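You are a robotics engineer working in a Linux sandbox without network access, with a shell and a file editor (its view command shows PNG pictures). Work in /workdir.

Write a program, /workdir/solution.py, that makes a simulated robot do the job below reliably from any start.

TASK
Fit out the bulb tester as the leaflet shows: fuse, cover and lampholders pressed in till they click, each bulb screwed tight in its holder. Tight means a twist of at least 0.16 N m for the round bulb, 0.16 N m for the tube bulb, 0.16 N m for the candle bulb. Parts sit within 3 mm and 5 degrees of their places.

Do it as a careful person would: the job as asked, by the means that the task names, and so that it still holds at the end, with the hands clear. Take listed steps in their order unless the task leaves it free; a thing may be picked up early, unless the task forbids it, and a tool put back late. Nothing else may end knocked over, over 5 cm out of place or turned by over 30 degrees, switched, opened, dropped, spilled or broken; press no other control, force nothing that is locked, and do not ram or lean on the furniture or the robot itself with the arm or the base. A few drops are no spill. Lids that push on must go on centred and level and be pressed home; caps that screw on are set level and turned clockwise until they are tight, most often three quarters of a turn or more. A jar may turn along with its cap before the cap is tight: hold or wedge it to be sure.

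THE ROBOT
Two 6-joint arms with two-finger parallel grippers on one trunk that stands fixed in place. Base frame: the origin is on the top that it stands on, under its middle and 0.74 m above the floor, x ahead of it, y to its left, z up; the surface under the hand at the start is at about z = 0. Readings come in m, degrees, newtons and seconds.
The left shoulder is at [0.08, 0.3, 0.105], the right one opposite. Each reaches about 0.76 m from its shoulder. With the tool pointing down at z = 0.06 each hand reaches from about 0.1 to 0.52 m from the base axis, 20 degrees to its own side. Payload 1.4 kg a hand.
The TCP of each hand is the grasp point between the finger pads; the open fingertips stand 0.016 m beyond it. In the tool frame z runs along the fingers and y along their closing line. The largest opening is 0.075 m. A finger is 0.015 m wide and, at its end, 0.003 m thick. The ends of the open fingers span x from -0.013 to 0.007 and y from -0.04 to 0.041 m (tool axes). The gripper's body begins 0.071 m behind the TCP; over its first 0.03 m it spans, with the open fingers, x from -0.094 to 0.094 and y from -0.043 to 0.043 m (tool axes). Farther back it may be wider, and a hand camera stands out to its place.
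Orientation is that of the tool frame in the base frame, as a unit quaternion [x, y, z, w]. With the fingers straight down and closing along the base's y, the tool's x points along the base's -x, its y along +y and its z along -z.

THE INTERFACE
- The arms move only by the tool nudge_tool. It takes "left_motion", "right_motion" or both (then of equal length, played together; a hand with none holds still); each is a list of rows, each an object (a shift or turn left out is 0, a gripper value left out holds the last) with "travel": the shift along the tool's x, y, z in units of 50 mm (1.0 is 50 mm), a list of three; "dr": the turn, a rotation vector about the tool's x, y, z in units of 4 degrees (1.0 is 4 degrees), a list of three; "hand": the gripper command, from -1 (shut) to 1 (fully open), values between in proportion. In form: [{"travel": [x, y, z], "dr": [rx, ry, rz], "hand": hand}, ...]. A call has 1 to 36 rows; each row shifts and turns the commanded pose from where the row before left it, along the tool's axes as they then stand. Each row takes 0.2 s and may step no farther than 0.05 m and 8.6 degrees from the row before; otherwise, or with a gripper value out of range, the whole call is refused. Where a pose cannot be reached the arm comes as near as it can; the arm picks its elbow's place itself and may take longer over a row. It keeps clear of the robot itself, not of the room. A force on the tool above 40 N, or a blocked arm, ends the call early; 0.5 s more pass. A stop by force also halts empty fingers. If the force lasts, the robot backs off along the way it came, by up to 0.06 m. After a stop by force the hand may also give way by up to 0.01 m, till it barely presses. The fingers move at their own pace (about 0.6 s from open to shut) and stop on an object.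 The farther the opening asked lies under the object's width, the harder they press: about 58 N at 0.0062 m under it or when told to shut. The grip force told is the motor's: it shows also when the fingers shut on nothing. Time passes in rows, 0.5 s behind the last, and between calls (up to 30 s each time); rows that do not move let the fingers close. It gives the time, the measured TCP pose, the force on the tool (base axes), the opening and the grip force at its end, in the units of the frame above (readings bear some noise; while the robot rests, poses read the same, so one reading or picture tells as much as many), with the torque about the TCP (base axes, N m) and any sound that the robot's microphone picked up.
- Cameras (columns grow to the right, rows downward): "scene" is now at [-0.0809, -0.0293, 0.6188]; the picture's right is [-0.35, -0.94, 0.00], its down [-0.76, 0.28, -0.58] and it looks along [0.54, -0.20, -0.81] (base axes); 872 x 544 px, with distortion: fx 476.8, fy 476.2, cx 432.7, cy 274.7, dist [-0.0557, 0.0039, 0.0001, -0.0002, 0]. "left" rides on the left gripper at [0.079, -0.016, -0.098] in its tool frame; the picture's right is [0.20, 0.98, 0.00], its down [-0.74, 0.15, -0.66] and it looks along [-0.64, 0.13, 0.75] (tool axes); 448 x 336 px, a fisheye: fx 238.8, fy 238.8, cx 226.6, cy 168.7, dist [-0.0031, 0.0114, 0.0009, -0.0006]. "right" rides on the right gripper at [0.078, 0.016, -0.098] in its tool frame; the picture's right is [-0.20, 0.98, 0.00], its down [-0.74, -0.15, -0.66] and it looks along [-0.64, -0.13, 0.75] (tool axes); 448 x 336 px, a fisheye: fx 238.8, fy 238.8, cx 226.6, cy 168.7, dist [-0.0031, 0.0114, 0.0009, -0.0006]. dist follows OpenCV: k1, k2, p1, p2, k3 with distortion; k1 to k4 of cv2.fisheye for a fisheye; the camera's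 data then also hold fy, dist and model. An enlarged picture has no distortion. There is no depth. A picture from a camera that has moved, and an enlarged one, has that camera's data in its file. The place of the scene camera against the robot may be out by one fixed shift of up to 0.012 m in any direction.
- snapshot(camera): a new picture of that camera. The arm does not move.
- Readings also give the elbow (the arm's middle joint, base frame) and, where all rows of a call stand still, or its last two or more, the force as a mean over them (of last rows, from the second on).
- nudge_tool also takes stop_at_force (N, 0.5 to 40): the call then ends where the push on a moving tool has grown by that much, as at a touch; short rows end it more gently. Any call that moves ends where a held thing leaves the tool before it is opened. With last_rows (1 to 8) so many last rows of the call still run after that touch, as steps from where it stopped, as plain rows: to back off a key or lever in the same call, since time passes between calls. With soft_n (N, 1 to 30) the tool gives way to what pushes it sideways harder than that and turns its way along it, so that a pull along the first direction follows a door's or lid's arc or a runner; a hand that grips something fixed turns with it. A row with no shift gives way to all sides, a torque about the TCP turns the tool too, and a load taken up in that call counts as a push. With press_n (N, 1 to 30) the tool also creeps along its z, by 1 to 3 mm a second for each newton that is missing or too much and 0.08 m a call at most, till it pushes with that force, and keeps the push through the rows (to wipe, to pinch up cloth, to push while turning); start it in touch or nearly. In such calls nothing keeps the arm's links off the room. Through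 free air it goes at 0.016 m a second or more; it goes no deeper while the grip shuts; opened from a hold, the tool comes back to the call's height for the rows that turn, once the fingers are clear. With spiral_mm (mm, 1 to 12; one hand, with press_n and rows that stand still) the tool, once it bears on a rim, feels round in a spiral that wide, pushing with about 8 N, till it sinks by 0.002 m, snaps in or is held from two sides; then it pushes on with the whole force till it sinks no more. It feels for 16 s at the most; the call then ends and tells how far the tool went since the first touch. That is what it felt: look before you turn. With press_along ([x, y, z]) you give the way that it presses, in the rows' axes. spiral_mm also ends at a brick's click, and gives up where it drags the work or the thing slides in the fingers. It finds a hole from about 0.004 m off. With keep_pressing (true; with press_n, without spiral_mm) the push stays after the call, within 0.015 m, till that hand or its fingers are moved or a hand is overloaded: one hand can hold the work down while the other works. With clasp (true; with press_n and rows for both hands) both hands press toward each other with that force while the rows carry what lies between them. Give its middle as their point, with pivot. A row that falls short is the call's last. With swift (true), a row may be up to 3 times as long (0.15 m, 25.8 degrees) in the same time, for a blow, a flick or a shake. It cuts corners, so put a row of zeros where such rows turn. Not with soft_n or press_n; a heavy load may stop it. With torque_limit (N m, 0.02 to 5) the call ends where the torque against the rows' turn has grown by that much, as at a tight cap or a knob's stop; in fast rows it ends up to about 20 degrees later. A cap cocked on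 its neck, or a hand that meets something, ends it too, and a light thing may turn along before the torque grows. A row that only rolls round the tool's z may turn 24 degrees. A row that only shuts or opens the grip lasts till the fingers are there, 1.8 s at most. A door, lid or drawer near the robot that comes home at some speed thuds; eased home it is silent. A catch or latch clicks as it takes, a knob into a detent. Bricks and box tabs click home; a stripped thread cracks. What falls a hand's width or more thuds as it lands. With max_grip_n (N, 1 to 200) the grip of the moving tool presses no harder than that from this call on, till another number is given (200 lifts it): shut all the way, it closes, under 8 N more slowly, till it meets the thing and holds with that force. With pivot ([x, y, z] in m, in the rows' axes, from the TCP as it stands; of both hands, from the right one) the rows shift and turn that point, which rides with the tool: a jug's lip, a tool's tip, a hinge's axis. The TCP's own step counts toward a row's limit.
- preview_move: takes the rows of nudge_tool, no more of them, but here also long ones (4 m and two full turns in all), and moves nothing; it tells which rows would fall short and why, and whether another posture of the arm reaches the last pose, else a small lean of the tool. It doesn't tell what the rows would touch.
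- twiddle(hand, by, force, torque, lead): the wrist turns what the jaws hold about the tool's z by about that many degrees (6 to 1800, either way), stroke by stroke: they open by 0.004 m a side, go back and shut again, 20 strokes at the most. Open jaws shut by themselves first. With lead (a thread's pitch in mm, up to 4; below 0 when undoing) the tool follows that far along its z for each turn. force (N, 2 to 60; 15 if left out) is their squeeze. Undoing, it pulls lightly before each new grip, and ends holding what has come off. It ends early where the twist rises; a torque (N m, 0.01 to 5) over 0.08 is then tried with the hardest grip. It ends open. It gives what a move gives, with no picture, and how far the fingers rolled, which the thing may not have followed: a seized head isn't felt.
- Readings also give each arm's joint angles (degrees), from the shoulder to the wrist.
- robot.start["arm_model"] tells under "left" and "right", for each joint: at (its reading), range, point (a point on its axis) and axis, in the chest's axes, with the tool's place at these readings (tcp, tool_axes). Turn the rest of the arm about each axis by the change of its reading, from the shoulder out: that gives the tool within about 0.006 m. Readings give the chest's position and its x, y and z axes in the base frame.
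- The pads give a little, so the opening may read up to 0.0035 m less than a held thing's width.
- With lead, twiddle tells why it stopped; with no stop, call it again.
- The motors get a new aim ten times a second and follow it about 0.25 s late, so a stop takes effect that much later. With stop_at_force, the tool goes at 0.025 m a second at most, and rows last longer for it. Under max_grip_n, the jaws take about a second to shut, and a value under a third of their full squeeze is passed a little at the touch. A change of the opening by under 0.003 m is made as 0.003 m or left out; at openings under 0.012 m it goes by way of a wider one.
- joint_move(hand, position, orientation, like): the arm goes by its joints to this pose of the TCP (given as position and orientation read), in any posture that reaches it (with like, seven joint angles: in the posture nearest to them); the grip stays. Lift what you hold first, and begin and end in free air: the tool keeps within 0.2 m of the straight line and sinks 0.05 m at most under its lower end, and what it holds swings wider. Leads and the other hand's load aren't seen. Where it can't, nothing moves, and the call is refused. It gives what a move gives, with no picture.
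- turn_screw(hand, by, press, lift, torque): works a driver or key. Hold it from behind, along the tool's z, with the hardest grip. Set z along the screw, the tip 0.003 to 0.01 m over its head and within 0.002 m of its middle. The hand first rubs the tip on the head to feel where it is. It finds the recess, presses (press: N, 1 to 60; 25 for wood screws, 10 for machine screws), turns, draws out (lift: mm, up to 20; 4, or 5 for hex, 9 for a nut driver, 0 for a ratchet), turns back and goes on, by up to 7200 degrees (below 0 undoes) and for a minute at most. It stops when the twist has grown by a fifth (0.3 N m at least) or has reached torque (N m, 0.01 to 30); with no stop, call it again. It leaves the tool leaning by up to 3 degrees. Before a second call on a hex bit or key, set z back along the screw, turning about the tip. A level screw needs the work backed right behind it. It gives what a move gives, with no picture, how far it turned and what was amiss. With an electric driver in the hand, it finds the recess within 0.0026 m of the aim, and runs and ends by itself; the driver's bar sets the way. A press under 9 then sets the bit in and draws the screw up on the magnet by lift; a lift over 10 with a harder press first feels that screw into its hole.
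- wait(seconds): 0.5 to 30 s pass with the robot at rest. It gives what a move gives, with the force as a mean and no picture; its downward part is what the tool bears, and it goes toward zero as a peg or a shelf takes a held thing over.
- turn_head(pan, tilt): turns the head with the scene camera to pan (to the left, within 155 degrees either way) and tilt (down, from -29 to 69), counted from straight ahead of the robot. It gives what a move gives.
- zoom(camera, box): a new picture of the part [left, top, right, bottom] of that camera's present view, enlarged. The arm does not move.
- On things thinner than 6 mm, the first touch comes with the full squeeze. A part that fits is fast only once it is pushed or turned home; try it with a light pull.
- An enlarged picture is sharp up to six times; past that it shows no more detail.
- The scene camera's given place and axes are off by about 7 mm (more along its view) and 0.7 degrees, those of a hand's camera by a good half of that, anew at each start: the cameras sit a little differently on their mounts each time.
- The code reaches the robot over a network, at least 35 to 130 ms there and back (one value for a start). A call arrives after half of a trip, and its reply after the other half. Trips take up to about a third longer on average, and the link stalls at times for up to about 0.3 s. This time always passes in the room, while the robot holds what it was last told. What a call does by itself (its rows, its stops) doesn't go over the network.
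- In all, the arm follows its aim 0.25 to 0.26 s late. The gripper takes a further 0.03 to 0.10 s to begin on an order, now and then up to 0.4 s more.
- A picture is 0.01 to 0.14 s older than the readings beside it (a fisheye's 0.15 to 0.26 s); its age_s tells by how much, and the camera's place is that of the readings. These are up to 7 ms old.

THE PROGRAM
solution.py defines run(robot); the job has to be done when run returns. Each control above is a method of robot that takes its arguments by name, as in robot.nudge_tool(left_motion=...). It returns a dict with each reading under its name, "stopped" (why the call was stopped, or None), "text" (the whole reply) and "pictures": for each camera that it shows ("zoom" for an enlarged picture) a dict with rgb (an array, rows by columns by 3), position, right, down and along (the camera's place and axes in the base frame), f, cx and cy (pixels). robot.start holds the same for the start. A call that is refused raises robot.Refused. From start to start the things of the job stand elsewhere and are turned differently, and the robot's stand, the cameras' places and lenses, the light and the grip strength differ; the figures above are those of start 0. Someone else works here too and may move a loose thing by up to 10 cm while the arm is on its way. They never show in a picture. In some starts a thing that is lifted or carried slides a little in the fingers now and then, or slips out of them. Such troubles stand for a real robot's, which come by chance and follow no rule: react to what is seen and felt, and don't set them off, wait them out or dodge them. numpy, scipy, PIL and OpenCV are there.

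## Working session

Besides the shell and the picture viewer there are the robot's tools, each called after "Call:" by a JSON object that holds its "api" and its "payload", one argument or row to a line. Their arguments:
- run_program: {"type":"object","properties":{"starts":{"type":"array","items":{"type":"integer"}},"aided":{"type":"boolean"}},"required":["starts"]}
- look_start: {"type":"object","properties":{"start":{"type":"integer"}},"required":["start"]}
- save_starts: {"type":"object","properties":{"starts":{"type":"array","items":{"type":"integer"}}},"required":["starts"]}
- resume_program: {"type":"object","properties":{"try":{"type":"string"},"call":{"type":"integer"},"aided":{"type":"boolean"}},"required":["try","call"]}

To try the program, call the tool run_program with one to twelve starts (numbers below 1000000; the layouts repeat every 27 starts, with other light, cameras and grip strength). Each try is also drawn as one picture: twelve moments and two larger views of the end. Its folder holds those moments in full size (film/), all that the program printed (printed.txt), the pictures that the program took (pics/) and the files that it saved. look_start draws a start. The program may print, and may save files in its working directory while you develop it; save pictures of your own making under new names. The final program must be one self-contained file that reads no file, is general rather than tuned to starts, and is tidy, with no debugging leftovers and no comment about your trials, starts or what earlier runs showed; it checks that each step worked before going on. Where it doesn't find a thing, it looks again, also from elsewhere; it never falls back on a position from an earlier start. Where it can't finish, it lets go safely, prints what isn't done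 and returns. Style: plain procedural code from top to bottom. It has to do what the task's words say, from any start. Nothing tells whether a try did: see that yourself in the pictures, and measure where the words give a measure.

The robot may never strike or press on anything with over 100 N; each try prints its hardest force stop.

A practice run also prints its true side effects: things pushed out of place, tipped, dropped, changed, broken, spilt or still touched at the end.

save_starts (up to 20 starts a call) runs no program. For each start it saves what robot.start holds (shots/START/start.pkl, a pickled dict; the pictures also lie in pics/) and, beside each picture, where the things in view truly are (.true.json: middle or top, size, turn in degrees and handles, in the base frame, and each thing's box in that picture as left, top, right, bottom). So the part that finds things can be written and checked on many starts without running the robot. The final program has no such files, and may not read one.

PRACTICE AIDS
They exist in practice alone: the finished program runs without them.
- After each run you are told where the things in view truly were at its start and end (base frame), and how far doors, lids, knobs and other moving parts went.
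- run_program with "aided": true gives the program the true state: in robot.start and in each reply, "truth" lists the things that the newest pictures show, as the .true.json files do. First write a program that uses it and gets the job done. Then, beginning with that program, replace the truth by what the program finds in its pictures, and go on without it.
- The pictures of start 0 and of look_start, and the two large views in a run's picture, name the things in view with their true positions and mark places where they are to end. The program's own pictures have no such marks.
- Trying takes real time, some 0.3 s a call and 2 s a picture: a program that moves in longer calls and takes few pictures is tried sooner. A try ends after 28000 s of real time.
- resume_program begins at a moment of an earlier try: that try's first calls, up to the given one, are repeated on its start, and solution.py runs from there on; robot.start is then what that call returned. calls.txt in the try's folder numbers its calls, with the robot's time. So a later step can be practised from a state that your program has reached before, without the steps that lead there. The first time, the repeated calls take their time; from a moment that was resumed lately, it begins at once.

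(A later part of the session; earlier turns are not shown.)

```bash
cd /workdir; cat src/d_motion.py
```

```text
# ---------------------------------------------------------------- moving

ROOM = 0.05


class Setback(Exception):
    """A step did not go as planned."""


def new_world(robot):
    """All that the program knows: the arms, the cameras and where the things are."""
    start = robot.start
    arms = [SimpleNamespace(side=side, errors=0 * LIKELY_ERRORS, sightings=[], trim=np.eye(4),
                            aim=posture_for(read_pose(start, side), FEET[side]),
                            told_mount=inv(read_pose(start, side)) @ camera_pose(start["pictures"][side]))
            for side in ("right", "left")]
    w = SimpleNamespace(robot=robot, arm=arms[0], idle=arms[1], things={}, fixtures=fixtures(), held=None, grip=None,
                        done=[], tried=[], heard="", views=dict(start["pictures"]), head_fix=np.eye(4),
                        gains={camera: white_balance(shot["rgb"]) for camera, shot in start["pictures"].items()})
    take_readings(w, start)
    return w


def take_readings(w, reply):
    w.reply = reply
    w.heard += str(reply.get("heard") or "")
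    for arm in (w.arm, w.idle):
        arm.read = posture_for(read_pose(reply, arm.side), FEET[arm.side])
        arm.opening = reply[arm.side + "_gripper_width"]
        arm.foot = true_foot(arm, arm.errors)
        arm.q = true_posture(arm.errors, arm.read)
        arm.tool = tool_pose(arm.q, arm.foot)


def set_trim(w, trim):
    """Sets a correction of the arm's pose that holds only near its present posture."""
    w.arm.trim = trim
    take_readings(w, w.reply)


def change_arms(w):
    w.arm, w.idle = w.idle, w.arm


def nudge(w, aims, **options):
    """Gives the joints these aims, one a row."""
    arm = w.arm
    for first in range(0, len(aims), 36):
        ladder = np.vstack([arm.aim, aims[first:first + 36]])
        poses = tool_pose(ladder, FEET[arm.side])
        rows = [{"travel": (step[:3] / 0.05).tolist(), "dr": (step[3:] / rad(4)).tolist()}
                for step in gap(np.eye(4), inv(poses[:-1]) @ poses[1:]).round(8)]
        take_readings(w, w.robot.nudge_tool(**{arm.side + "_motion": rows}, **options))
        short = re.search(r"out of reach.*?rows? (\d+)", w.reply["text"])
        arm.aim = ladder[int(short[1]) - 1 if short else -1]
        if options or w.reply["stopped"] or "heard" in w.reply["text"] or "reach" in w.reply["text"]: note("  nudge", options, "F", np.array(w.reply["right_force"]), "M", np.array(w.reply["right_wrist_torque"]), "open", w.arm.opening * 1000, w.reply["right_finger_force"], [t for t in w.reply["text"].splitlines() if not t.startswith(("left_", "right_", "time", "chest", "head", "right joints"))])  #D
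        if w.reply["stopped"] or short and norm(w.reply[arm.side + "_force"]) < 5:
            arm.aim = arm.read
        if w.reply["stopped"] or short:
            break
    if w.held and (arm.opening < 0.004 or "left the tool" in w.reply["text"]):
        lost, w.held = w.held, None
        raise Setback("the %s slipped out of the fingers" % lost)


def aims_along(arm, postures, speed, rest):
    """Aims that lead through closely spaced true postures, easing in and out, and then rest for some rows."""
    q = motor_posture(arm.errors, np.vstack([arm.q, postures])) + arm.aim - arm.read
    q[:, ELBOW] = np.maximum(q[:, ELBOW], STRETCHED - rad(2))
    poses = tool_pose(q, FEET[arm.side])
    steps = gap(poses[:-1], poses[1:])
    way = np.r_[0, np.cumsum(np.maximum(norm(steps[:, :3], axis=1), 0.3 * norm(steps[:, 3:], axis=1)))]
    count = int(way[-1] / (0.2 * speed)) + (3 if way[-1] > 0.008 else 1)
    paces = np.minimum(np.minimum(np.arange(count) + 0.5, count - 0.5 - np.arange(count)), 2)
    marks = np.r_[np.cumsum(paces) / paces.sum(), np.ones(rest)] * way[-1]
    return np.stack([np.interp(marks, way, joint) for joint in q.T], 1)


def line_to(arm, T):
    """The postures on the straight way to a true tool pose."""
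    postures = posture_for(nudged(arm.tool, np.linspace(0, gap(arm.tool, T), 20)), arm.foot)
    if postures[-1, ELBOW] < STRETCHED:
        raise Setback("out of reach")
    return postures


def travel(w, postures, speed=0.18, rest=2):
    nudge(w, aims_along(w.arm, postures, speed, rest))
    miss = gap(w.arm.tool, tool_pose(postures[-1], w.arm.foot)); note("travel", np.degrees(w.arm.q), "miss", miss[:3] * 1000, np.degrees(miss[3:]))  #D
    if w.reply["stopped"]:
        raise Setback("the arm was stopped: " + w.reply["stopped"])


def slide(w, T, rest=1):
    travel(w, line_to(w.arm, T), 0.08, rest)


def strain_of(arm):
    """How far the tool's aim lies from where the tool is."""
    return gap(*tool_pose(np.array([arm.read, arm.aim]), arm.foot))[:3]


def settle(w, T, within):
    """Brings the soft arm to a pose by correcting what is left of the way, less strictly each time."""
    for allowed in within * np.array([1, 1, 1.15, 1.3, 1.5, 1.8, 2.2, 2.6]):
        miss = gap(w.arm.tool, T)
        if norm(miss[:3] * [1, 1, 0.5]) < allowed and norm(miss[3:]) < 12 * allowed:
            return
        if norm(strain_of(w.arm)) > 0.025:
            break
        slide(w, T, rest=2)
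    if norm(gap(w.arm.tool, T)[:3]) > 0.003 + within:
        raise Setback("something is in the hand's way")


def relax(w):
    """Takes all strain off the joints."""
    nudge(w, np.linspace(w.arm.aim, w.arm.read, int(np.abs(w.arm.aim - w.arm.read).sum() / rad(5)) + 3))


def set_jaws(w, opening, **options):
    rows = [{"hand": float(np.clip(opening / 0.0375 - 1, -1, 1))}] + [{"travel": [0, 0, 0]}] * 2
    take_readings(w, w.robot.nudge_tool(**{w.arm.side + "_motion": rows}, **options))
    if w.reply["stopped"]:
        w.arm.aim = w.arm.read
    if options: note("  jaws", w.arm.opening * 1000, w.reply["right_finger_force"], w.reply["stopped"])  #D


def surroundings(w, skip=()):
    """Models and poses of all that is known to stand on the bench."""
    stand = w.arm.foot @ inv(FEET[w.arm.side])
    return ([(model, stand @ T) for model, T in w.fixtures]
            + [(MODELS[name], T) for name, T in w.things.items() if name not in skip])


def room_at(w, P, radii, skip=()):
    """The gap, up to ROOM, between each ball and the nearest thing."""
    room = np.full(P.shape[:-1], ROOM)
    radii = radii + 0 * room
    for model, T in surroundings(w, skip):
        away = P - carry(T, model["middle"])
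        near = np.einsum("...i,...i", away, away) < (model["reach"] + radii + ROOM) ** 2
        if near.any():
            room[near] = np.minimum(room[near], distance(model, carry(inv(T), P[near])) - radii[near]
                                    - model.get("margin", 0))
    others, sizes = arm_balls(w.idle.q, w.idle.foot, w.idle.opening)
    near = ((P > others.min(0) - 0.12) & (P < others.max(0) + 0.12)).all(-1)
    others, sizes = others[sizes > 0.01], sizes[sizes > 0.01] + 0.02
    room[near] = np.minimum(room[near], (cdist(P[near], others) - sizes).min(1) - radii[near])
    return room


def own_room(arm, q, opening):
    """For each posture, how far the robot's own control is from stopping the arm short of the robot."""
    P, radii = arm_balls(q - arm.errors[OFFSETS], FEET[arm.side], opening)
    upper, hand = slice(len(ARM_BALLS[1])), slice(-len(hand_balls(0)), -2 * len(FINGER_BALLS))
    folded = norm(P[:, upper, None] - P[:, None, hand], axis=-1) - radii[upper, None] - radii[hand] - 0.006
    return np.minimum(folded.min((1, 2)), (barred_distance(P) - np.maximum(radii, 0.01))[:, 7:].min(1))


def clearance(w, q, opening, load=(), skip=()):
    """For each posture, the least gap around the arm, and that around the fingers and the points they carry."""
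    P, radii = arm_balls(q, w.arm.foot, opening)
    P, radii = P[:, 3:], radii[3:]
    if len(load):
        P, radii = np.hstack([P, carry(tool_pose(q, w.arm.foot), load)]), np.r_[radii, np.zeros(len(load))]
    room = np.minimum(room_at(w, P, radii, skip), P[..., Z] - radii)
    return np.c_[np.minimum(room[:, radii >= 0.01].min(1), 2 * own_room(w.arm, q, opening)),
                 room[:, radii < 0.01].min(1)]


def joint_room(arm, q):
    """How far each posture is from the nearest end of a joint's range."""
    q = q - arm.errors[OFFSETS]
    return np.minimum(q - LOWEST, HIGHEST - q).min(-1)


def room_along(w, ways):
    """The least gap around the arm and what it holds, for an array of postures."""
    load = carry(inv(w.grip), MODELS[w.held]["skin"][:40]) if w.held else ()
    return clearance(w, ways.reshape(-1, 6), w.arm.opening, load).min(1).reshape(ways.shape[:-1])


def within_range(arm, q):
    return np.clip(q, *(arm.errors[OFFSETS] + [LOWEST + rad(3), HIGHEST - rad(3)]))


def way_out(w, q, wanted):
    """A posture near q to which the room grows fastest."""
    best = q
    if room_along(w, q) < wanted:
        for size in (1, 0.5, 0.25):
            steps = unit(best - q) + size * rng.normal(size=(40, 6)) * [1, 1, 1, 1, 0.5, 0.5]
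            lengths = norm(gap(tool_pose(q, w.arm.foot), tool_pose(q + 0.01 * steps, w.arm.foot))[:, :3], axis=1)
            steps /= np.maximum(lengths / 0.01 / 0.05, norm(steps, axis=1) / 0.3)[:, None]
            options = np.vstack([best, within_range(w.arm, q + steps)])
            best = options[np.exp(-room_along(w, np.linspace(q, options, 7)[1:]) / 0.01).sum(0).argmin()]
    return best


def find_path(w, goal):
    """A way in joint space: out into the open, across on a line that is bent till it is well clear, and in again."""
    arm, wanted = w.arm, ROOM * (0.7 if w.arm.sightings else 1)
    corners = np.linspace(way_out(w, arm.q, wanted), way_out(w, goal, wanted), 5)
    count = 9 + int(15 * np.abs(corners[-1] - corners[0])[:5].max())
    blend = np.array([np.interp(np.linspace(0, 4, count), range(5), row) for row in np.eye(5)]).T
    for size in np.tile(np.geomspace(0.4, 0.08, 3), 8):
        room = room_along(w, blend @ corners)
        if room.min() >= min(0.7 * wanted, room[0], room[-1]):
            break
        bends = rng.normal(size=(30, 1, 6)) * rng.uniform(size=(30, 1, 6)) * rng.integers(2, size=(30, 3, 1)) * size
        bends[0] = 0
        options = np.tile(corners, (30, 1, 1))
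        options[:, 1:4] = within_range(arm, corners[1:4] + bends)
        tight = np.maximum(1 - room_along(w, blend @ options) / wanted, 0) ** 2
        length = norm(np.diff(options, axis=1) * [1, 1, 1, 0.6, 0.6, 0.3], axis=(1, 2))
        corners = options[(length + 5 * tight.mean(1) + 5 * tight.max(1)).argmin()]
    corners = np.vstack([arm.q, corners, goal])
    way = np.vstack([np.linspace(a, b, 25) for a, b in zip(corners, corners[1:])])
    room = room_along(w, way)
    note("path", (room[::12] * 1000).round(), room.min() * 1000)  #D
    if room.min() < min(room[0], room[-1], 0.008) - 0.003:
        raise Setback("no free way")
    return way


def go(w, goal, rest=1):
    """Moves through free air to a posture."""
    arm = w.arm
    if joint_room(arm, goal) < -rad(1):
        raise Setback("out of reach")
    for _ in range(3):
        travel(w, find_path(w, goal), rest=rest)
        if norm(gap(arm.tool, tool_pose(goal, arm.foot)) / spread(20, 20, 4, 4)) < 1:
            arm.aim = arm.read + (arm.aim - arm.read) * 0.012 / max(norm(strain_of(arm)), 0.012)
            return
    raise Setback("the arm did not arrive")
```

```bash
cd /workdir; cat src/e_looking.py
```

```text
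# ---------------------------------------------------------------- looking

PARKED = rad([0, -25, 80, 0, 0, 0])
OUT_OF_SIGHT = rad([-140, 20, 90, 60, 0, 0])
SEARCH_ORDER = ["fuse cover", "tube bulb", "bulb block", "candle bulb", "fuse cradle", "brown lampholder",
                "black lampholder", "round bulb", "white lampholder", "cartridge fuse"]
HEAD_VIEWS = [(-25, 56), (-55, 56), (15, 56)]
FURNITURE = ["tester", "leaflet", "bulb block", "fuse cradle"]


def look(w, camera, points=None):
    """A picture from the "scene" or the "hand" camera, enlarged around the points if any are given."""
    arm = w.arm
    source = "scene" if camera == "scene" else arm.side
    mount = true_mount(arm, arm.errors)
    if points is None:
        picture = w.views[source] = w.robot.snapshot(camera=source)["pictures"][source]
    else:
        whole = w.views[source]
        uv = pixels(dict(whole, pose=w.head_fix @ camera_pose(whole) if camera == "scene" else arm.tool @ mount),
                    points)
        size = np.array(whole["rgb"].shape[1::-1])
        border = np.array([0, 0] if camera == "scene" else [60, 10])
        low, high = np.clip([uv.min(0), uv.max(0)], border, size - border)
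        half = np.maximum((high - low) / 2, 38)
        middle = np.clip((low + high) / 2, half, size - half)
        picture = w.robot.zoom(camera=source, box=np.r_[middle - half, middle + half].astype(int).tolist())
        picture = picture["pictures"]["zoom"]
    picture = dict(picture, gains=w.gains[source], screens=surroundings(w))
    if camera == "scene":
        picture.update(pose=w.head_fix @ camera_pose(picture), tool=arm.tool)
        balls = [arm_balls(a.q, a.foot, a.opening) for a in (arm, w.idle)]
        middles, radii = (np.concatenate(part) for part in zip(*balls))
        picture["masked"] = ball_mask(picture, middles[radii > 0.01], radii[radii > 0.01] + 0.004)
    else:
        tool = true_tool(arm, arm.errors, camera_pose(picture) @ inv(arm.told_mount))
        picture.update(pose=tool @ mount, tool=tool, lens=arm.errors[LENS], masked=0)
    picture["masked"] = picture["masked"] | finger_mask(picture, picture["tool"], arm.opening)
    if w.held:
        picture["screens"].append((MODELS[w.held], picture["tool"] @ inv(w.grip)))
    return picture


def around(name, T, margin):
    """Points that enclose a thing with a margin."""
    P = carry(T, MODELS[name]["skin"][:60])
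    return P + margin * unit(P - P.mean(0))


def overview(w, pan, tilt):
    """A picture from the head, whose place is corrected by where the tester appears in it."""
    w.head = pan, tilt
    take_readings(w, w.robot.turn_head(pan=pan, tilt=tilt))
    picture = look(w, "scene")
    guesses = [w.things["tester"]] if "tester" in w.things else [T for _, T in candidates(picture, "tester", keep=8)]
    fit = best_fit(picture, "tester", 2 * guesses, spread(10, 15, 0.7, 3))
    if fit["share"] > 0.6 and fit["count"] > 150:
        close = look(w, "scene", around("tester", fit["pose"], 0.01))
        fit = best_fit(close, "tester", [fit["pose"]], spread(2, 3, 0.7, 0.7))
    note("overview", pan, fit["share"], fit["count"])  #D
    if fit["share"] > 0.72 and fit["count"] > 150:
        T = fit["pose"]
        level = shift(T[:3, 3] * [1, 1, 0]) @ spin(Z, np.arctan2(T[Y, X], T[X, X])) @ MODELS["tester"]["rests"][0]
        w.head_fix = w.things.setdefault("tester", level) @ inv(T) @ w.head_fix
        picture.update(pose=w.head_fix @ camera_pose(picture), screens=surroundings(w))
    return picture


def find_leaflet(w, picture):
    guesses = [T for match, T in candidates(picture, "leaflet", keep=6) if match > 0.1]
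    fit = best_fit(picture, "leaflet", 2 * guesses, spread(15, 6, 1, 5))
    if fit["share"] > 0.7 and fit["count"] > 30:
        w.things["leaflet"] = fit["pose"]


def at_rest(name, T):
    """Whether this is one of the ways in which the thing lies on the bare bench."""
    return any(abs(T[Z, 3] - rest[Z, 3]) < 0.003 and abs(abs(T[Z, Z]) - abs(rest[Z, Z])) < 0.05
               for rest in MODELS[name]["rests"])


def overlaps(w, name, T):
    """Whether the thing in this pose would reach into another."""
    return room_at(w, carry(T, MODELS[name]["skin"]), 0, [name, "leaflet"] + w.done).min() < -0.006


def resting_fit(picture, name, T, doubt):
    middle = MODELS[name]["middle"]
    guesses = [pose for match, pose in candidates(picture, name, carry(T, middle), doubt, keep=2)[:8] if match > 0.2]
    fit = best_fit(picture, name, [T] + guesses, spread(2, 0.4, 0.4, 6))
    turned = nudged(fit["pose"], np.outer(rad([0, -30, -15, 15, 30, 45]), [0, 0, 0, 0, 0, 1]), middle)
    return best_fit(picture, name, turned, spread(0.7, 0.4, 0.4, 5))


def ranged_fit(w, picture, name, fit):
    """Where a resting thing looks too large or too small to the hand camera, corrects the height of the hand."""
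    T = fit["pose"]
    steps = np.outer(mm([-18, -12, -6, 6, 12, 18]), unit(picture["pose"][:3, 3] - carry(T, MODELS[name]["middle"])))
    other = best_fit(picture, name, shift(steps) @ T, spread(2, 2, 0.5, 3))
    lift = T[Z, 3] - other["pose"][Z, 3]
    if other["share"] < max(0.85, fit["share"] + 0.1) or abs(lift) > 0.009:
        return fit
    note("RANGED", name, lift * 1000, fit["share"], other["share"])  #D
    set_trim(w, raised(w.arm.trim, lift))
    picture["pose"] = raised(picture["pose"], lift)
    return dict(other, pose=raised(other["pose"], lift))


def grounded(picture, model, poses, floor):
    """The poses shifted along the line of sight till the thing's lowest point is at the height floor."""
    rays = picture["pose"][:3, 3] - carry(poses, model["middle"][None])[..., 0, :]
    lift = floor - carry(poses, model["skin"])[..., Z].min(-1)
    return shift(rays * (lift / np.maximum(rays[..., Z], 0.4 * norm(rays, axis=-1)))[..., None]) @ poses


def free_fit(w, picture, name, T):
    """Fits a thing that appears about where T does but leans at any angle, on the bench or on top of furniture."""
    model, fits = MODELS[name], []
    for floor in floors_under(w, picture, model, T):
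        poses = shift(carry(T, model["middle"]) + rng.normal(size=(3000, 3)) * model["reach"] / 4)
        poses[:, :3, :3] = Rotation.random(len(poses), rng).as_matrix()
        poses = grounded(picture, model, poses @ shift(-model["middle"]), floor)
        found = colour_search(picture, without_known(picture, model), model, poses, spread(2, 1, 8, 8), 8)
        tipped = nudged(T, rng.normal(size=(10, 6)) * spread(2, 0, 20, 6), model["middle"])
        guesses = grounded(picture, model, np.array([T, *tipped] + [pose for _, pose in found]), floor)
        for turns_tried in (rad(np.arange(-30, 60, 15)), np.zeros(2)):
            pose = best_fit(picture, name, guesses, spread(2, 1, 6, 6))["pose"]
            guesses = grounded(picture, model, pose @ spin(Z, turns_tried), floor)
        fits.append(best_fit(picture, name, guesses, spread(1.5, 0.5, 3, 3)))
    return max(fits, key=lambda fit: fit["share"] + fit["match"] / 2)


def floors_under(w, picture, model, T):
    """The heights of the tops on which a thing that appears at T may lie."""
    floors = [0]
    for name in ("tester", "bulb block", "fuse cradle"):
        if name in w.things:
            top = w.things[name][Z, 3] + MODELS[name]["boxes"][0][:, Z].sum()
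            below = np.r_[carry(grounded(picture, model, T, top), model["middle"])[:2], top]
            if distance(MODELS[name], carry(inv(w.things[name]), below)) < 0.009:
                floors.append(top)
    return floors


def inspect(w, camera, name, T, any_pose=True):
    """Takes a close look for a thing near T. Gives its pose, or None if it isn't there."""
    picture = look(w, camera, around(name, T, 0.022))
    fit = best_fit(picture, name, [T] * 3, spread(2, 2, 3, 3))
    if at_rest(name, T):
        fit = resting_fit(picture, name, T, 0.012)
        if camera == "hand" and fit["share"] < 0.85:
            fit = ranged_fit(w, picture, name, fit)
    elif fit["share"] < 0.85:
        fit = max(fit, resting_fit(picture, name, T, 0.012), key=lambda fit: fit["share"])
    if any_pose and fit["share"] < 0.85:
        free = free_fit(w, picture, name, fit["pose"] if fit["share"] > 0.4 else T)
        note("FREE FIT", fit["share"], fit["count"], free["share"], free["count"], carry(free["pose"], MODELS[name]["middle"]) * 1000, free["pose"][2, 2])  #D
        if free["share"] > max(0.8, fit["share"] + 0.08) and free["count"] > max(60, fit["count"]):
            fit = free
    match = max(fit["match"], colour_match(picture, colour_maps(picture), MODELS[name], fit["pose"][None])[0])
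    note("inspect", camera, name, fit["match"], match, fit["share"], fit["count"], fit["crosswise"], overlaps(w, name, fit["pose"]))  #D
    share, count = (0.55, 30) if fit["match"] > 0.42 else (0.75, 100) if match > 0.6 else (0.82, 50)
    there = match > 0.15 and fit["share"] > share and fit["count"] > count and not overlaps(w, name, fit["pose"])
    return fit["pose"] if there else None


def find_in(w, picture, camera, name):
    """Looks closely at the likeliest places of a thing in a picture, and notes it if it is there."""
    picture["screens"] = surroundings(w)
    tried = []
    for match, T in candidates(picture, name, keep=9 // len(MODELS[name]["rests"])):
        middle = carry(T, MODELS[name]["middle"])
        fresh = all(norm(middle - other) > 0.02 for other in tried)
        if match > 0.2 and fresh and len(tried) < 5 and not overlaps(w, name, T):
            tried.append(middle)
            pose = inspect(w, camera, name, T, any_pose=name not in FURNITURE)
            if pose is not None:
                w.things[name] = pose
                return


def survey(w):
    """Looks round with the head for all that is not yet known."""
    for view in HEAD_VIEWS:
        missing = [name for name in SEARCH_ORDER if name not in w.things]
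        if missing:
            picture = overview(w, *view)
            if "tester" not in w.things:
                raise Setback("can't find the tester")
            if view == HEAD_VIEWS[0]:
                find_leaflet(w, picture)
                places = rng.uniform([0, -0.8, 0], [0.7, 0.3, 0], (3000, 3))
                blue = cv2.erode(bluish(picture["rgb"]).astype(np.uint8), np.ones((15, 15)), borderValue=0)
                w.bench = places[pick_pixels(blue, pixels(picture, places)) > 0]
            for name in missing:
                find_in(w, picture, "scene", name)
    if w.head != HEAD_VIEWS[0]:
        overview(w, *HEAD_VIEWS[0])


def check_things(w):
    """Looks for the loose things that the head camera should see but doesn't. Tells whether one has moved."""
    picture, moved = look(w, "scene"), False
    for name in [name for name in SEARCH_ORDER if name in w.things and name not in w.done]:
        model, T = MODELS[name], w.things[name]
        uv = pixels(picture, around(name, T, 0.01))
        hidden = pick_pixels(np.pad(picture["masked"][1:-1, 1:-1], 1, constant_values=1), uv).mean() > 0.1
        if at_rest(name, T) and not hidden and colour_match(picture, colour_maps(picture), model, T[None])[0] < 0.3:
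            pose = inspect(w, "scene", name, T, any_pose=False)
            if pose is None or norm(gap(T, pose, model["middle"])[:3]) > 0.008:
                note("MOVED", name)  #D
                del w.things[name]
                find_in(w, picture, "scene", name)
                moved = True
    return moved


def search_by_hand(w, name):
    """Looks with the hand camera where the head can't: behind the things that stand on the bench, then all over."""
    eye = camera_pose(w.views["scene"])[:3, 3]
    places = rng.uniform([0, -0.8, 0.005], [0.7, 0.3, 0.005], (6000, 3))
    places = places[(room_at(w, places, 0.002) > 0) & (norm(places - w.arm.foot[:3, 3], axis=1) < 0.72)]
    worth = 1.0 + 15 * np.any([screened(model, T, places, eye) for model, T in surroundings(w)], axis=0)
    worth *= np.exp(-norm(places - w.things["tester"][:3, 3], axis=1) / 0.15)
    options = viewpoints(w, places, 0.2, 0.3)[:150]
    in_view = []
    for camera in tool_pose(options, w.arm.foot) @ w.arm.told_mount:
        x, y, z = carry(inv(camera), places).T
        seen = (np.abs(x) < 0.6 * z) & (np.abs(y + 0.2 * z) < 0.35 * z) & (z < 0.4)
        for model, T in surroundings(w):
            seen[seen] = ~screened(model, T, places[seen], camera[:3, 3])
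        in_view.append(seen)
    for _ in range(8):
        if name not in w.things:
            best = (in_view @ worth).argmax()
            worth[in_view[best]] /= 5
            go(w, options[best], rest=4)
            find_in(w, look(w, "hand"), "hand", name)


def first_look(w):
    """Finds the two large things before an arm moves, then parks the left arm."""
    for pan, tilt in ((-12, 50), (20, 50), (-45, 50)):
        find_leaflet(w, overview(w, pan, tilt))
        if "leaflet" in w.things:
            break
    change_arms(w)
    go(w, PARKED)
    change_arms(w)


# ---------------------------------------------------------------- gauging the arm and its camera

def note_sighting(arm, picture, fit, read, looseness):
    """Keeps a fit of the tester (with the tool's pose as read) or of the fingers (without) as a measurement."""
    doubt = inv(fit["firmness"] + np.eye(9))
    weights = np.linalg.cholesky(inv(doubt / 2 + np.diag(np.r_[looseness, 0, 0, 0] ** 2))).T
    arm.sightings.append(SimpleNamespace(eye=picture["pose"], pose=fit["pose"], read=read, weights=weights,
                                         best=doubt @ fit["pull"] + np.r_[np.zeros(6), picture["lens"]]))


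def solve_errors(w):
    """Finds the errors of the joints, the foot and the hand camera that explain all sightings."""
    arm = w.arm
    eye, pose, weights, best = (np.array([getattr(s, key) for s in arm.sightings])
                                for key in ("eye", "pose", "weights", "best"))
    tester = np.array([s.read is not None for s in arm.sightings])
    reads = np.array([s.read for s in arm.sightings if s.read is not None])

    def misses(errors):
        steps = gap(pose, eye @ inv(true_mount(arm, errors)))
        if tester.any():
            seen = inv(true_tool(arm, errors, reads) @ true_mount(arm, errors)) @ w.things["tester"]
            steps[tester] = gap(pose[tester], eye[tester] @ seen, MODELS["tester"]["middle"])
        return np.c_[steps, np.tile(errors[LENS], (len(steps), 1))] - best

    def weighted(x):
        return np.r_[(weights @ misses(x * LIKELY_ERRORS)[..., None]).ravel(), x]

    arm.errors = least_squares(weighted, arm.errors / LIKELY_ERRORS, loss="soft_l1", f_scale=2).x * LIKELY_ERRORS
    arm.misses = (misses(arm.errors) + best)[:, :6]  #D
    take_readings(w, w.reply)


def gauge_fingers(w):
    """Finds where the hand camera sits from the outline of the fingers."""
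    arm, views = w.arm, []
    for opening in (0.048, 0.075):
        set_jaws(w, opening)
        picture = look(w, "hand", carry(arm.tool, np.vstack(jaw_model(arm.opening + 0.02)["lines"]) + [0, 0, 0.01]))
        picture.update(pose=true_mount(arm, arm.errors), masked=0 * picture["masked"], screens=[])
        picture["rgb"] = np.minimum(picture["rgb"], 90)
        views.append((picture, jaw_model(arm.opening)))
    freedom = spread(4, 4, 0.7, 0.7)
    fits = [edge_fit(views, edge_search(views, edge_search(views, np.eye(4), freedom), freedom / 3), 3 * freedom)
            for _ in range(4)]
    fit = max(fits, key=lambda fit: fit["share"])
    for p, m in views: edge_terms(p, m, fit["pose"], 1); shown(p, "fingers %.2f" % fit["share"])  #D
    note("fingers", np.array([f["share"] for f in fits]), gap(np.eye(4), fit["pose"]) * 1000)  #D
    if fit["share"] > 0.7:
        note_sighting(arm, views[0][0], fit, None, spread(0.4, 0.4, 0.4, 0.4))
        solve_errors(w)


def viewpoints(w, targets, near, far, count=3000):
    """Free postures in which the hand camera looks at one of the targets from between near and far."""
    slant = rng.uniform(0, rad(55), count)
    eyes = (shift(rng.choice(targets, count)) @ spin(Z, rng.uniform(-np.pi, np.pi, count)) @ spin(Y, np.pi - slant)
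            @ spin(Z, rng.uniform(-np.pi, np.pi, count)) @ shift(np.outer(rng.uniform(near, far, count), -UP)))
    q = posture_for(eyes @ spin(X, rad(-10)) @ inv(true_mount(w.arm, w.arm.errors)), w.arm.foot)
    q = q[joint_room(w.arm, q) > rad(4)]
    return q[clearance(w, q, 0.075).min(1) > 0.9 * ROOM]


def sight_tester(w):
    """Measures the tester with the hand camera and refines the arm's errors by it."""
    tester, model = w.things["tester"], MODELS["tester"]
    picture = look(w, "hand", around("tester", tester, 0.02))
    guesses = [tester]
    if len(w.arm.sightings) < 6:
        doubt = spread(15, 15, 3, 3)
        poses = nudged(tester, rng.normal(size=(1500, 6)) * doubt * 1.5, model["middle"])
        guesses += [T for _, T in colour_search(picture, colour_maps(picture), model, poses, doubt, 4)]
    T = best_fit(picture, "tester", guesses, spread(4, 4, 1.5, 1.5))["pose"]
    halves = [model["skin"][side * model["skin"][:, X] > 0] * 1.05 for side in (1, -1)]
    views = [(look(w, "hand", carry(T, half)), model) for half in halves]
    fit = edge_fit(views, edge_search(views, T, spread(1, 1, 0.5, 0.5)), spread(5, 5, 2, 2))
    note("tester", fit["share"], fit["count"], gap(tester, fit["pose"]) * 1000)  #D
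    if fit["share"] > 0.65 and fit["count"] > 150:
        note_sighting(w.arm, picture, fit, camera_pose(picture) @ inv(w.arm.told_mount), spread(0.6, 0.6, 0.15, 0.15))
        solve_errors(w)


def gauge_arm(w):
    """Looks at the tester from postures that differ as much as they can."""
    arm = w.arm
    options = viewpoints(w, carry(w.things["tester"], mm([[x, 0, 30] for x in range(-100, 101, 20)])), 0.18, 0.28)
    chosen = [options[norm(options[:, 4:], axis=1).argmin()]]
    for _ in range(11):
        chosen.append(options[cdist(options, chosen, w=[4, 2, 2, 1, 1.5, 0.4]).min(1).argmax()])
    for count in range(len(chosen)):
        go(w, chosen.pop(cdist([arm.q], chosen).argmin() if count else 0), rest=4)
        if sum(s.read is None for s in arm.sightings) < 2:
            gauge_fingers(w)
        sight_tester(w)
    note("errors", np.degrees(arm.errors[:12]), arm.errors[12:] * 1000, "\n", arm.misses * 1000)  #D
    if len(arm.sightings) < 7:
        raise Setback("the hand camera could not be gauged")
```

```bash
cd /workdir; cat src/f_grips.py src/h_main.py
```

```text
# ---------------------------------------------------------------- the parts, their places and their grips

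def grip_at(point, tilt, inset, turn=0):
    """The tool's pose in a part's frame that has the point between the pads, inset mm from their ends."""
    on_pad = mm([min(6 - inset, -2.5), 0, 16 - inset])
    return shift(mm(point)) @ spin(Z, rad(turn)) @ spin(Y, rad(180 + tilt)) @ shift(-on_pad)


def part(name, place, twins, grips, **facts):
    """twins: the turns that leave the part as it is; grips: (tool pose, width, cost of using it at the place)."""
    pad = mm([[x, side, z] for z in range(-28, 17, 4) for x in np.linspace(0.82 * z - 20, 6, 8) for side in (1, -1)])
    grips = [(G, width / 1000, cost) for G, width, cost in grips
             if distance(MODELS[name], carry(G, pad * [1.15, width / 2, 1.1])).min() > -0.0003]
    poses, widths, costs = map(np.array, zip(*grips))
    return SimpleNamespace(name=name, place=place, twins=twins, grips=poses, widths=widths, costs=costs, **facts)


def turns(count):
    return spin(Z, np.linspace(0, 2 * np.pi, count, endpoint=False))


def both_ways(*tilts):
    return sorted({sign * tilt for tilt in tilts for sign in (1, -1)})


def fuse_part():
    grips = [(grip_at([0, 0, 0], 90 + tilt, 4 - abs(tilt) / 10), 10.1, abs(tilt) / 5) for tilt in both_ways(0, 6)]
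    return part("cartridge fuse", shift(mm([120, 0, 45.7])) @ spin(Y, rad(90)),
                np.concatenate([turns(24), spin(X, np.pi) @ turns(24)]), grips, steady=1, entry=0.007,
                seat=0, squeeze=45, mate="tester")


def cover_part():
    grips = [(grip_at([x, 0, 18], tilt, 11, turn), width, abs(tilt) / 30 + abs(x) / 5 + turn / 200)
             for tilt in both_ways(0, 15, 30, 40, 50, 90)
             for x, turn, width in ((0, 0, 34), (18, 0, 34), (-18, 0, 34), (0, 90, 58))]
    return part("fuse cover", shift(mm([120, 0, 30])), turns(2), grips, steady=3, entry=0.021, seat=0, squeeze=45,
                mate="tester")


def holder_part(name, x):
    width = 2000 * MODELS[name]["profile"][0, 1]
    grips = [(grip_at([0, 0, height], tilt, inset, turn), width, abs(tilt) / 60 + 2 / inset)
             for tilt in both_ways(0, 15, 30, 40, 46, 52, 58, 65, 75, 90, 115, 135, 160)
             for turn in range(0, 90, 15) for height, inset in ((30, 12), (34, 8))]
    return part(name, shift(mm([x, 0, 22])), turns(4), grips, steady=2, entry=0.008, seat=0.006, squeeze=45,
                mate="tester")


def bulb_part(name, holder, waist, seat):
    """A grip in which the glass hides the screw base from the hand camera is of no use at the holder."""
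    width = 2000 * MODELS[name]["profile"][:, 1].max()
    grips = [(grip_at([0, 0, waist], tilt, inset), width, abs(tilt) / 100 + 4 / inset + NEVER * (0 < tilt < 80))
             for tilt in both_ways(0, 20, 35, 50, 60, 70, 80, 90, 105, 120, 135, 160) for inset in (8, 11)]
    return part(name, holder.place @ shift(mm([0, 0, 27])), turns(24), grips, steady=1, entry=0.017, seat=seat / 1000,
                squeeze=32, mate=holder.name, waist=waist)


NEVER = 99.0
TIGHT = 0.16
HOLDERS = [holder_part("white lampholder", -125), holder_part("black lampholder", -40),
           holder_part("brown lampholder", 40)]
BULBS = [bulb_part("round bulb", HOLDERS[0], 56, 10), bulb_part("tube bulb", HOLDERS[1], 62, 8),
         bulb_part("candle bulb", HOLDERS[2], 58, 7)]
PARTS = [fuse_part(), cover_part()] + HOLDERS + BULBS
BACK = shift([0, 0, -0.04])
PADS = mm([-3, 0, 8])


def access_cost(w, part, tools, opening, touching=NEVER):
    """How tight it is for the open hand to come to each pose and leave it upward. Poses tried before cost more."""
    stations = np.stack([tools, tools @ shift(BACK[:3, 3] / 2), tools @ BACK, shift(0.025 * UP) @ tools], -3)
    q = posture_for(stations, w.arm.foot)
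    joints, balls = joint_room(w.arm, q).min(-1), hand_balls(opening)
    ok = joints > 0
    ok[ok] = (carry(tools[ok], balls[:, :3])[..., Z] - balls[:, 3]).min(1) > -0.006
    costs = np.full(ok.shape, NEVER)
    if ok.any():
        body, fingers = clearance(w, q[ok].reshape(-1, 6), opening, skip=[part.name]).reshape(-1, 4, 2).min(1).T
        costs[ok] = np.minimum(2 * np.exp(-body / 0.008) + 2 * np.exp(-fingers / 0.002) + np.exp(-joints[ok] / rad(5))
                               + 2 * np.abs(tools[ok][:, Z, Y]) + 0.1 * norm(q[ok][:, 0, 4:], axis=1), NEVER)
        costs[ok] += touching * ((body < 0.001) | (fingers < 0))
        for T in w.tried:
            costs[ok] += 1.5 * np.exp(-norm(gap(T, tools[ok]) / spread(25, 25, 25, 25), axis=1) ** 2)
    return costs


def grip_options(w, part, poses, grips, openings):
    """For each pose of the part and each grip: the cost of taking or leaving it so, and the tool's pose."""
    tools = poses[:, None, None] @ part.twins @ grips[:, None]
    costs = np.zeros(tools.shape[:3])
    for opening in set(openings):
        costs[:, openings == opening] = access_cost(w, part, tools[:, openings == opening], opening)
    best = costs.argmin(2)
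    return costs.min(2), tools[(*np.indices(best.shape), best)]


def pinch(model, grips):
    """Centres each grip on what lies between its pads. Gives the grips, their widths and how unsure they are."""
    x, y, z = np.moveaxis(carry(inv(grips).astype(np.float32), model["cloud"]), -1, 0)
    inset, sides = np.minimum(np.minimum(0.006 - x, 0.016 - z), (x + 0.02 - 0.82 * z) / 1.3), np.array([y, -y])
    outer, inner, deep = (np.where(inset > depth, sides, -0.05 - 9 * depth).max(2) for depth in (-0.002, 0.004, 0.007))
    touched = (inset > -0.002) & (sides > outer[..., None] - 0.0004)
    touch = np.stack([(x * touched).sum(2), (z * touched).sum(2)], -1) / (touched.sum(2)[..., None] + 1e-6)
    widths = np.maximum(outer.sum(0), 0.005)
    slope, shallow = (outer - inner).max(0) / 0.006, np.minimum((outer - deep).max(0) / 0.003, 1)
    skew = norm(touch[0] - touch[1], axis=1) / widths
    lever = norm(carry(inv(grips), model["middle"][None])[:, 0, ::2] - touch[0], axis=1)
    unsure = 10 * slope + shallow + 8 * skew + 30 * lever + NEVER * ((widths > 0.064) | (z.min(1) < -0.05))
    return grips @ shift(np.outer(outer[0] - outer[1], [0, 0.5, 0])), widths, unsure


def awkward_grip(w, part):
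    """Searches for any grip that can take a part which lies far off or close to something: (grip, width, opening)."""
    model, T, count = MODELS[part.name], w.things[part.name], 20000
    core = carry(T, model["middle"] + rng.choice(model["skin"] - model["middle"], count) * [0.3, 0.3, 0.8])
    tools = (shift(core) @ spin(Z, rng.uniform(-np.pi, np.pi, count)) @ spin(Y, np.pi - rng.uniform(0, 1.2, count))
             @ spin(Z, rng.uniform(-np.pi, np.pi, count)) @ shift(mm([1, 0, -11])))
    tools = tools[joint_room(w.arm, posture_for(tools, w.arm.foot)) > rad(1)][:1000]
    if not len(tools):
        return None
    spare = np.full(len(tools), 0.008)
    for size in np.geomspace(1, 0.15, 12):
        grips, widths, costs = pinch(model, inv(T) @ tools)
        tools, openings = T @ grips, np.round((widths + spare) / 0.002) * 0.002
        costs += 8 * np.exp((widths - openings) / 0.003)
        for opening in set(openings):
            costs[openings == opening] += access_cost(w, part, tools[openings == opening], opening, 2)
        order = np.argsort(costs)[:25]
        parents, steps = rng.choice(order, 200), rng.normal(size=(200, 6)) * spread(2, 2, 7, 7) * size
        tools = np.concatenate([tools[order], nudged(tools[parents], steps, mm([0, 0, 11]))])
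        spare = np.clip(np.r_[spare[order], rng.normal(spare[parents], 0.0015)], 0.004, 0.012)
    best = order[0]
    note("awkward", part.name, costs[best], pinch(model, grips[[best]])[2], widths[best] * 1000, "at", carry(grips[best], mm([0, 0, 11])) * 1000, "y up", tools[0][2, 1])  #D
    return grips[best], widths[best], openings[best]


def goal_pose(w, part):
    return w.things["tester"] @ part.place


def free_rests(w, part, T, count):
    """Poses in which the part could be set down on a clear patch of the bench: steady ones, or tilted as in T."""
    model = MODELS[part.name]
    places = w.bench[norm(w.bench - FEET["right"][:3, 3], axis=1) < 0.55]
    places = places[room_at(w, places + 0.02 * UP, model["reach"], [part.name]) > 0.02]
    as_it_is = shift(-np.r_[carry(T, model["middle"])[:2], carry(T, model["skin"])[:, Z].min() - 0.001]) @ T
    rests = rng.choice(2 * model["rests"][:part.steady] + [as_it_is], count)
    return shift(rng.choice(places, count)) @ spin(Z, rng.uniform(0, 2 * np.pi, count)) @ rests


def plan_move(w, part):
    """Chooses a grip and where to take the part with it: to its place, or else to where it can be gripped anew."""
    poses = np.array([w.things[part.name], goal_pose(w, part)])
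    grips, widths, openings = part.grips, part.widths, part.widths + 0.012
    if grip_options(w, part, poses[:1], grips, openings)[0].min() > 3.5:
        extra = awkward_grip(w, part)
        if extra:
            grips, widths, openings = (np.array([*old, new]) for old, new in zip((grips, widths, openings), extra))
    costs, tools = grip_options(w, part, poses, grips, openings)
    costs[1] += np.r_[part.costs, NEVER][:len(grips)]
    for good_enough in (4, 7, 9, 12, NEVER):
        onward = np.r_[NEVER, 0, np.full(len(poses) - 2, NEVER)]
        for _ in range(2):
            onward[2:] = 1.5 + (costs[2:] + (costs + onward[:, None]).min(0)).min(1)
        onward[2:][[not at_rest(part.name, T) for T in poses[2:]]] = 4
        total = costs[0] + costs + onward[:, None]
        stop, grip = np.unravel_index(total.argmin(), total.shape)
        if total.min() < good_enough:
            note("plan", part.name, "stop", stop, "cost", total.min(), costs[0, grip], costs[stop, grip], "tilts", np.degrees(np.arccos(-tools[[0, stop], grip, 2, 2])), np.sign(tools[[0, stop], grip, 2, 0]))  #D
            return SimpleNamespace(take=tools[0, grip], width=widths[grip], opening=openings[grip],
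                                   rest=None if stop == 1 else poses[stop])
        if costs[0].min() >= NEVER:
            break
        more = free_rests(w, part, poses[0], 30)
        more_costs, more_tools = grip_options(w, part, more, grips, openings)
        poses, costs, tools = map(np.concatenate, ((poses, more), (costs, more_costs), (tools, more_tools)))
    del w.things[part.name]
    raise Setback("no way to grip the " + part.name)




# ---------------------------------------------------------------- the job

def attempt(w, step, *arguments):
    """Does a step and tells whether it worked."""
    try:
        step(w, *arguments)
    except Exception as trouble:
        print("Setback:", trouble)
        import traceback; note("SETBACK", step.__name__, trouble if isinstance(trouble, Setback) else "CRASH " + traceback.format_exc())  #D
        return False
    return True


def put_away(w, part):
    """Leaves the held part in its place if it is there, else on the bench."""
    relax(w)
    if in_place(w, part, held_pose(w)):
        let_go(w, w.arm.opening + 0.012)
    else:
        attempt(w, slide, raised(w.arm.tool, 0.015))
        set_down(w, part)
        del w.things[part.name]


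def back_off(w, part=None):
    """Gets the hand empty and clear after a setback."""
    for _ in range(3):
        if w.held:
            attempt(w, put_away, part)
    w.held = None
    relax(w)
    set_jaws(w, w.arm.opening + 0.012)
    if clearance(w, w.arm.q[None], w.arm.opening).min() < 0.03:
        if not attempt(w, slide, raised(w.arm.tool @ BACK, 0.003)):
            slide(w, raised(w.arm.tool, 0.03))


def get_ready(w):
    first_look(w)
    go(w, OUT_OF_SIGHT)
    survey(w)
    compare(w)  #D
    gauge_arm(w)


def locate(w, part):
    """Looks for a part in its place, on the bench, and at last with the hand camera."""
    go(w, OUT_OF_SIGHT)
    seen = inspect(w, "scene", part.name, raised(goal_pose(w, part), part.seat))
    if seen is not None:
        w.things[part.name] = seen
    survey(w)
    if part.name not in w.things:
        search_by_hand(w, part.name)
    compare(w)  #D
    if part.name not in w.things:
        raise Setback("can't find the " + part.name)


def fit_part(w, part):
    set_trim(w, np.eye(4))
    if part.name not in w.things:
        locate(w, part)
    if part.mate == "tester":
        click_in(w, part)
    else:
        screw_in(w, part)
    w.things[part.name] = goal_pose(w, part)
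    w.done.append(part.name)
    w.tried, w.heard = [], ""
    note("DONE", part.name)  #D


def persevere(w, tries, step, *arguments):
    for _ in range(tries):
        save(w)  #D
        if attempt(w, step, *arguments):
            return True
        attempt(w, back_off, *arguments)
    return False


def run(robot):
    w = new_world(robot)
    if persevere(w, 3, get_ready):
        for part in PARTS:
            if not persevere(w, 8, fit_part, part):
                break
    attempt(w, go, PARKED)
    left = [part.name for part in PARTS if part.name not in w.done]
    print("Not done: " + ", ".join(left) if left else "The tester is fitted out.")
```

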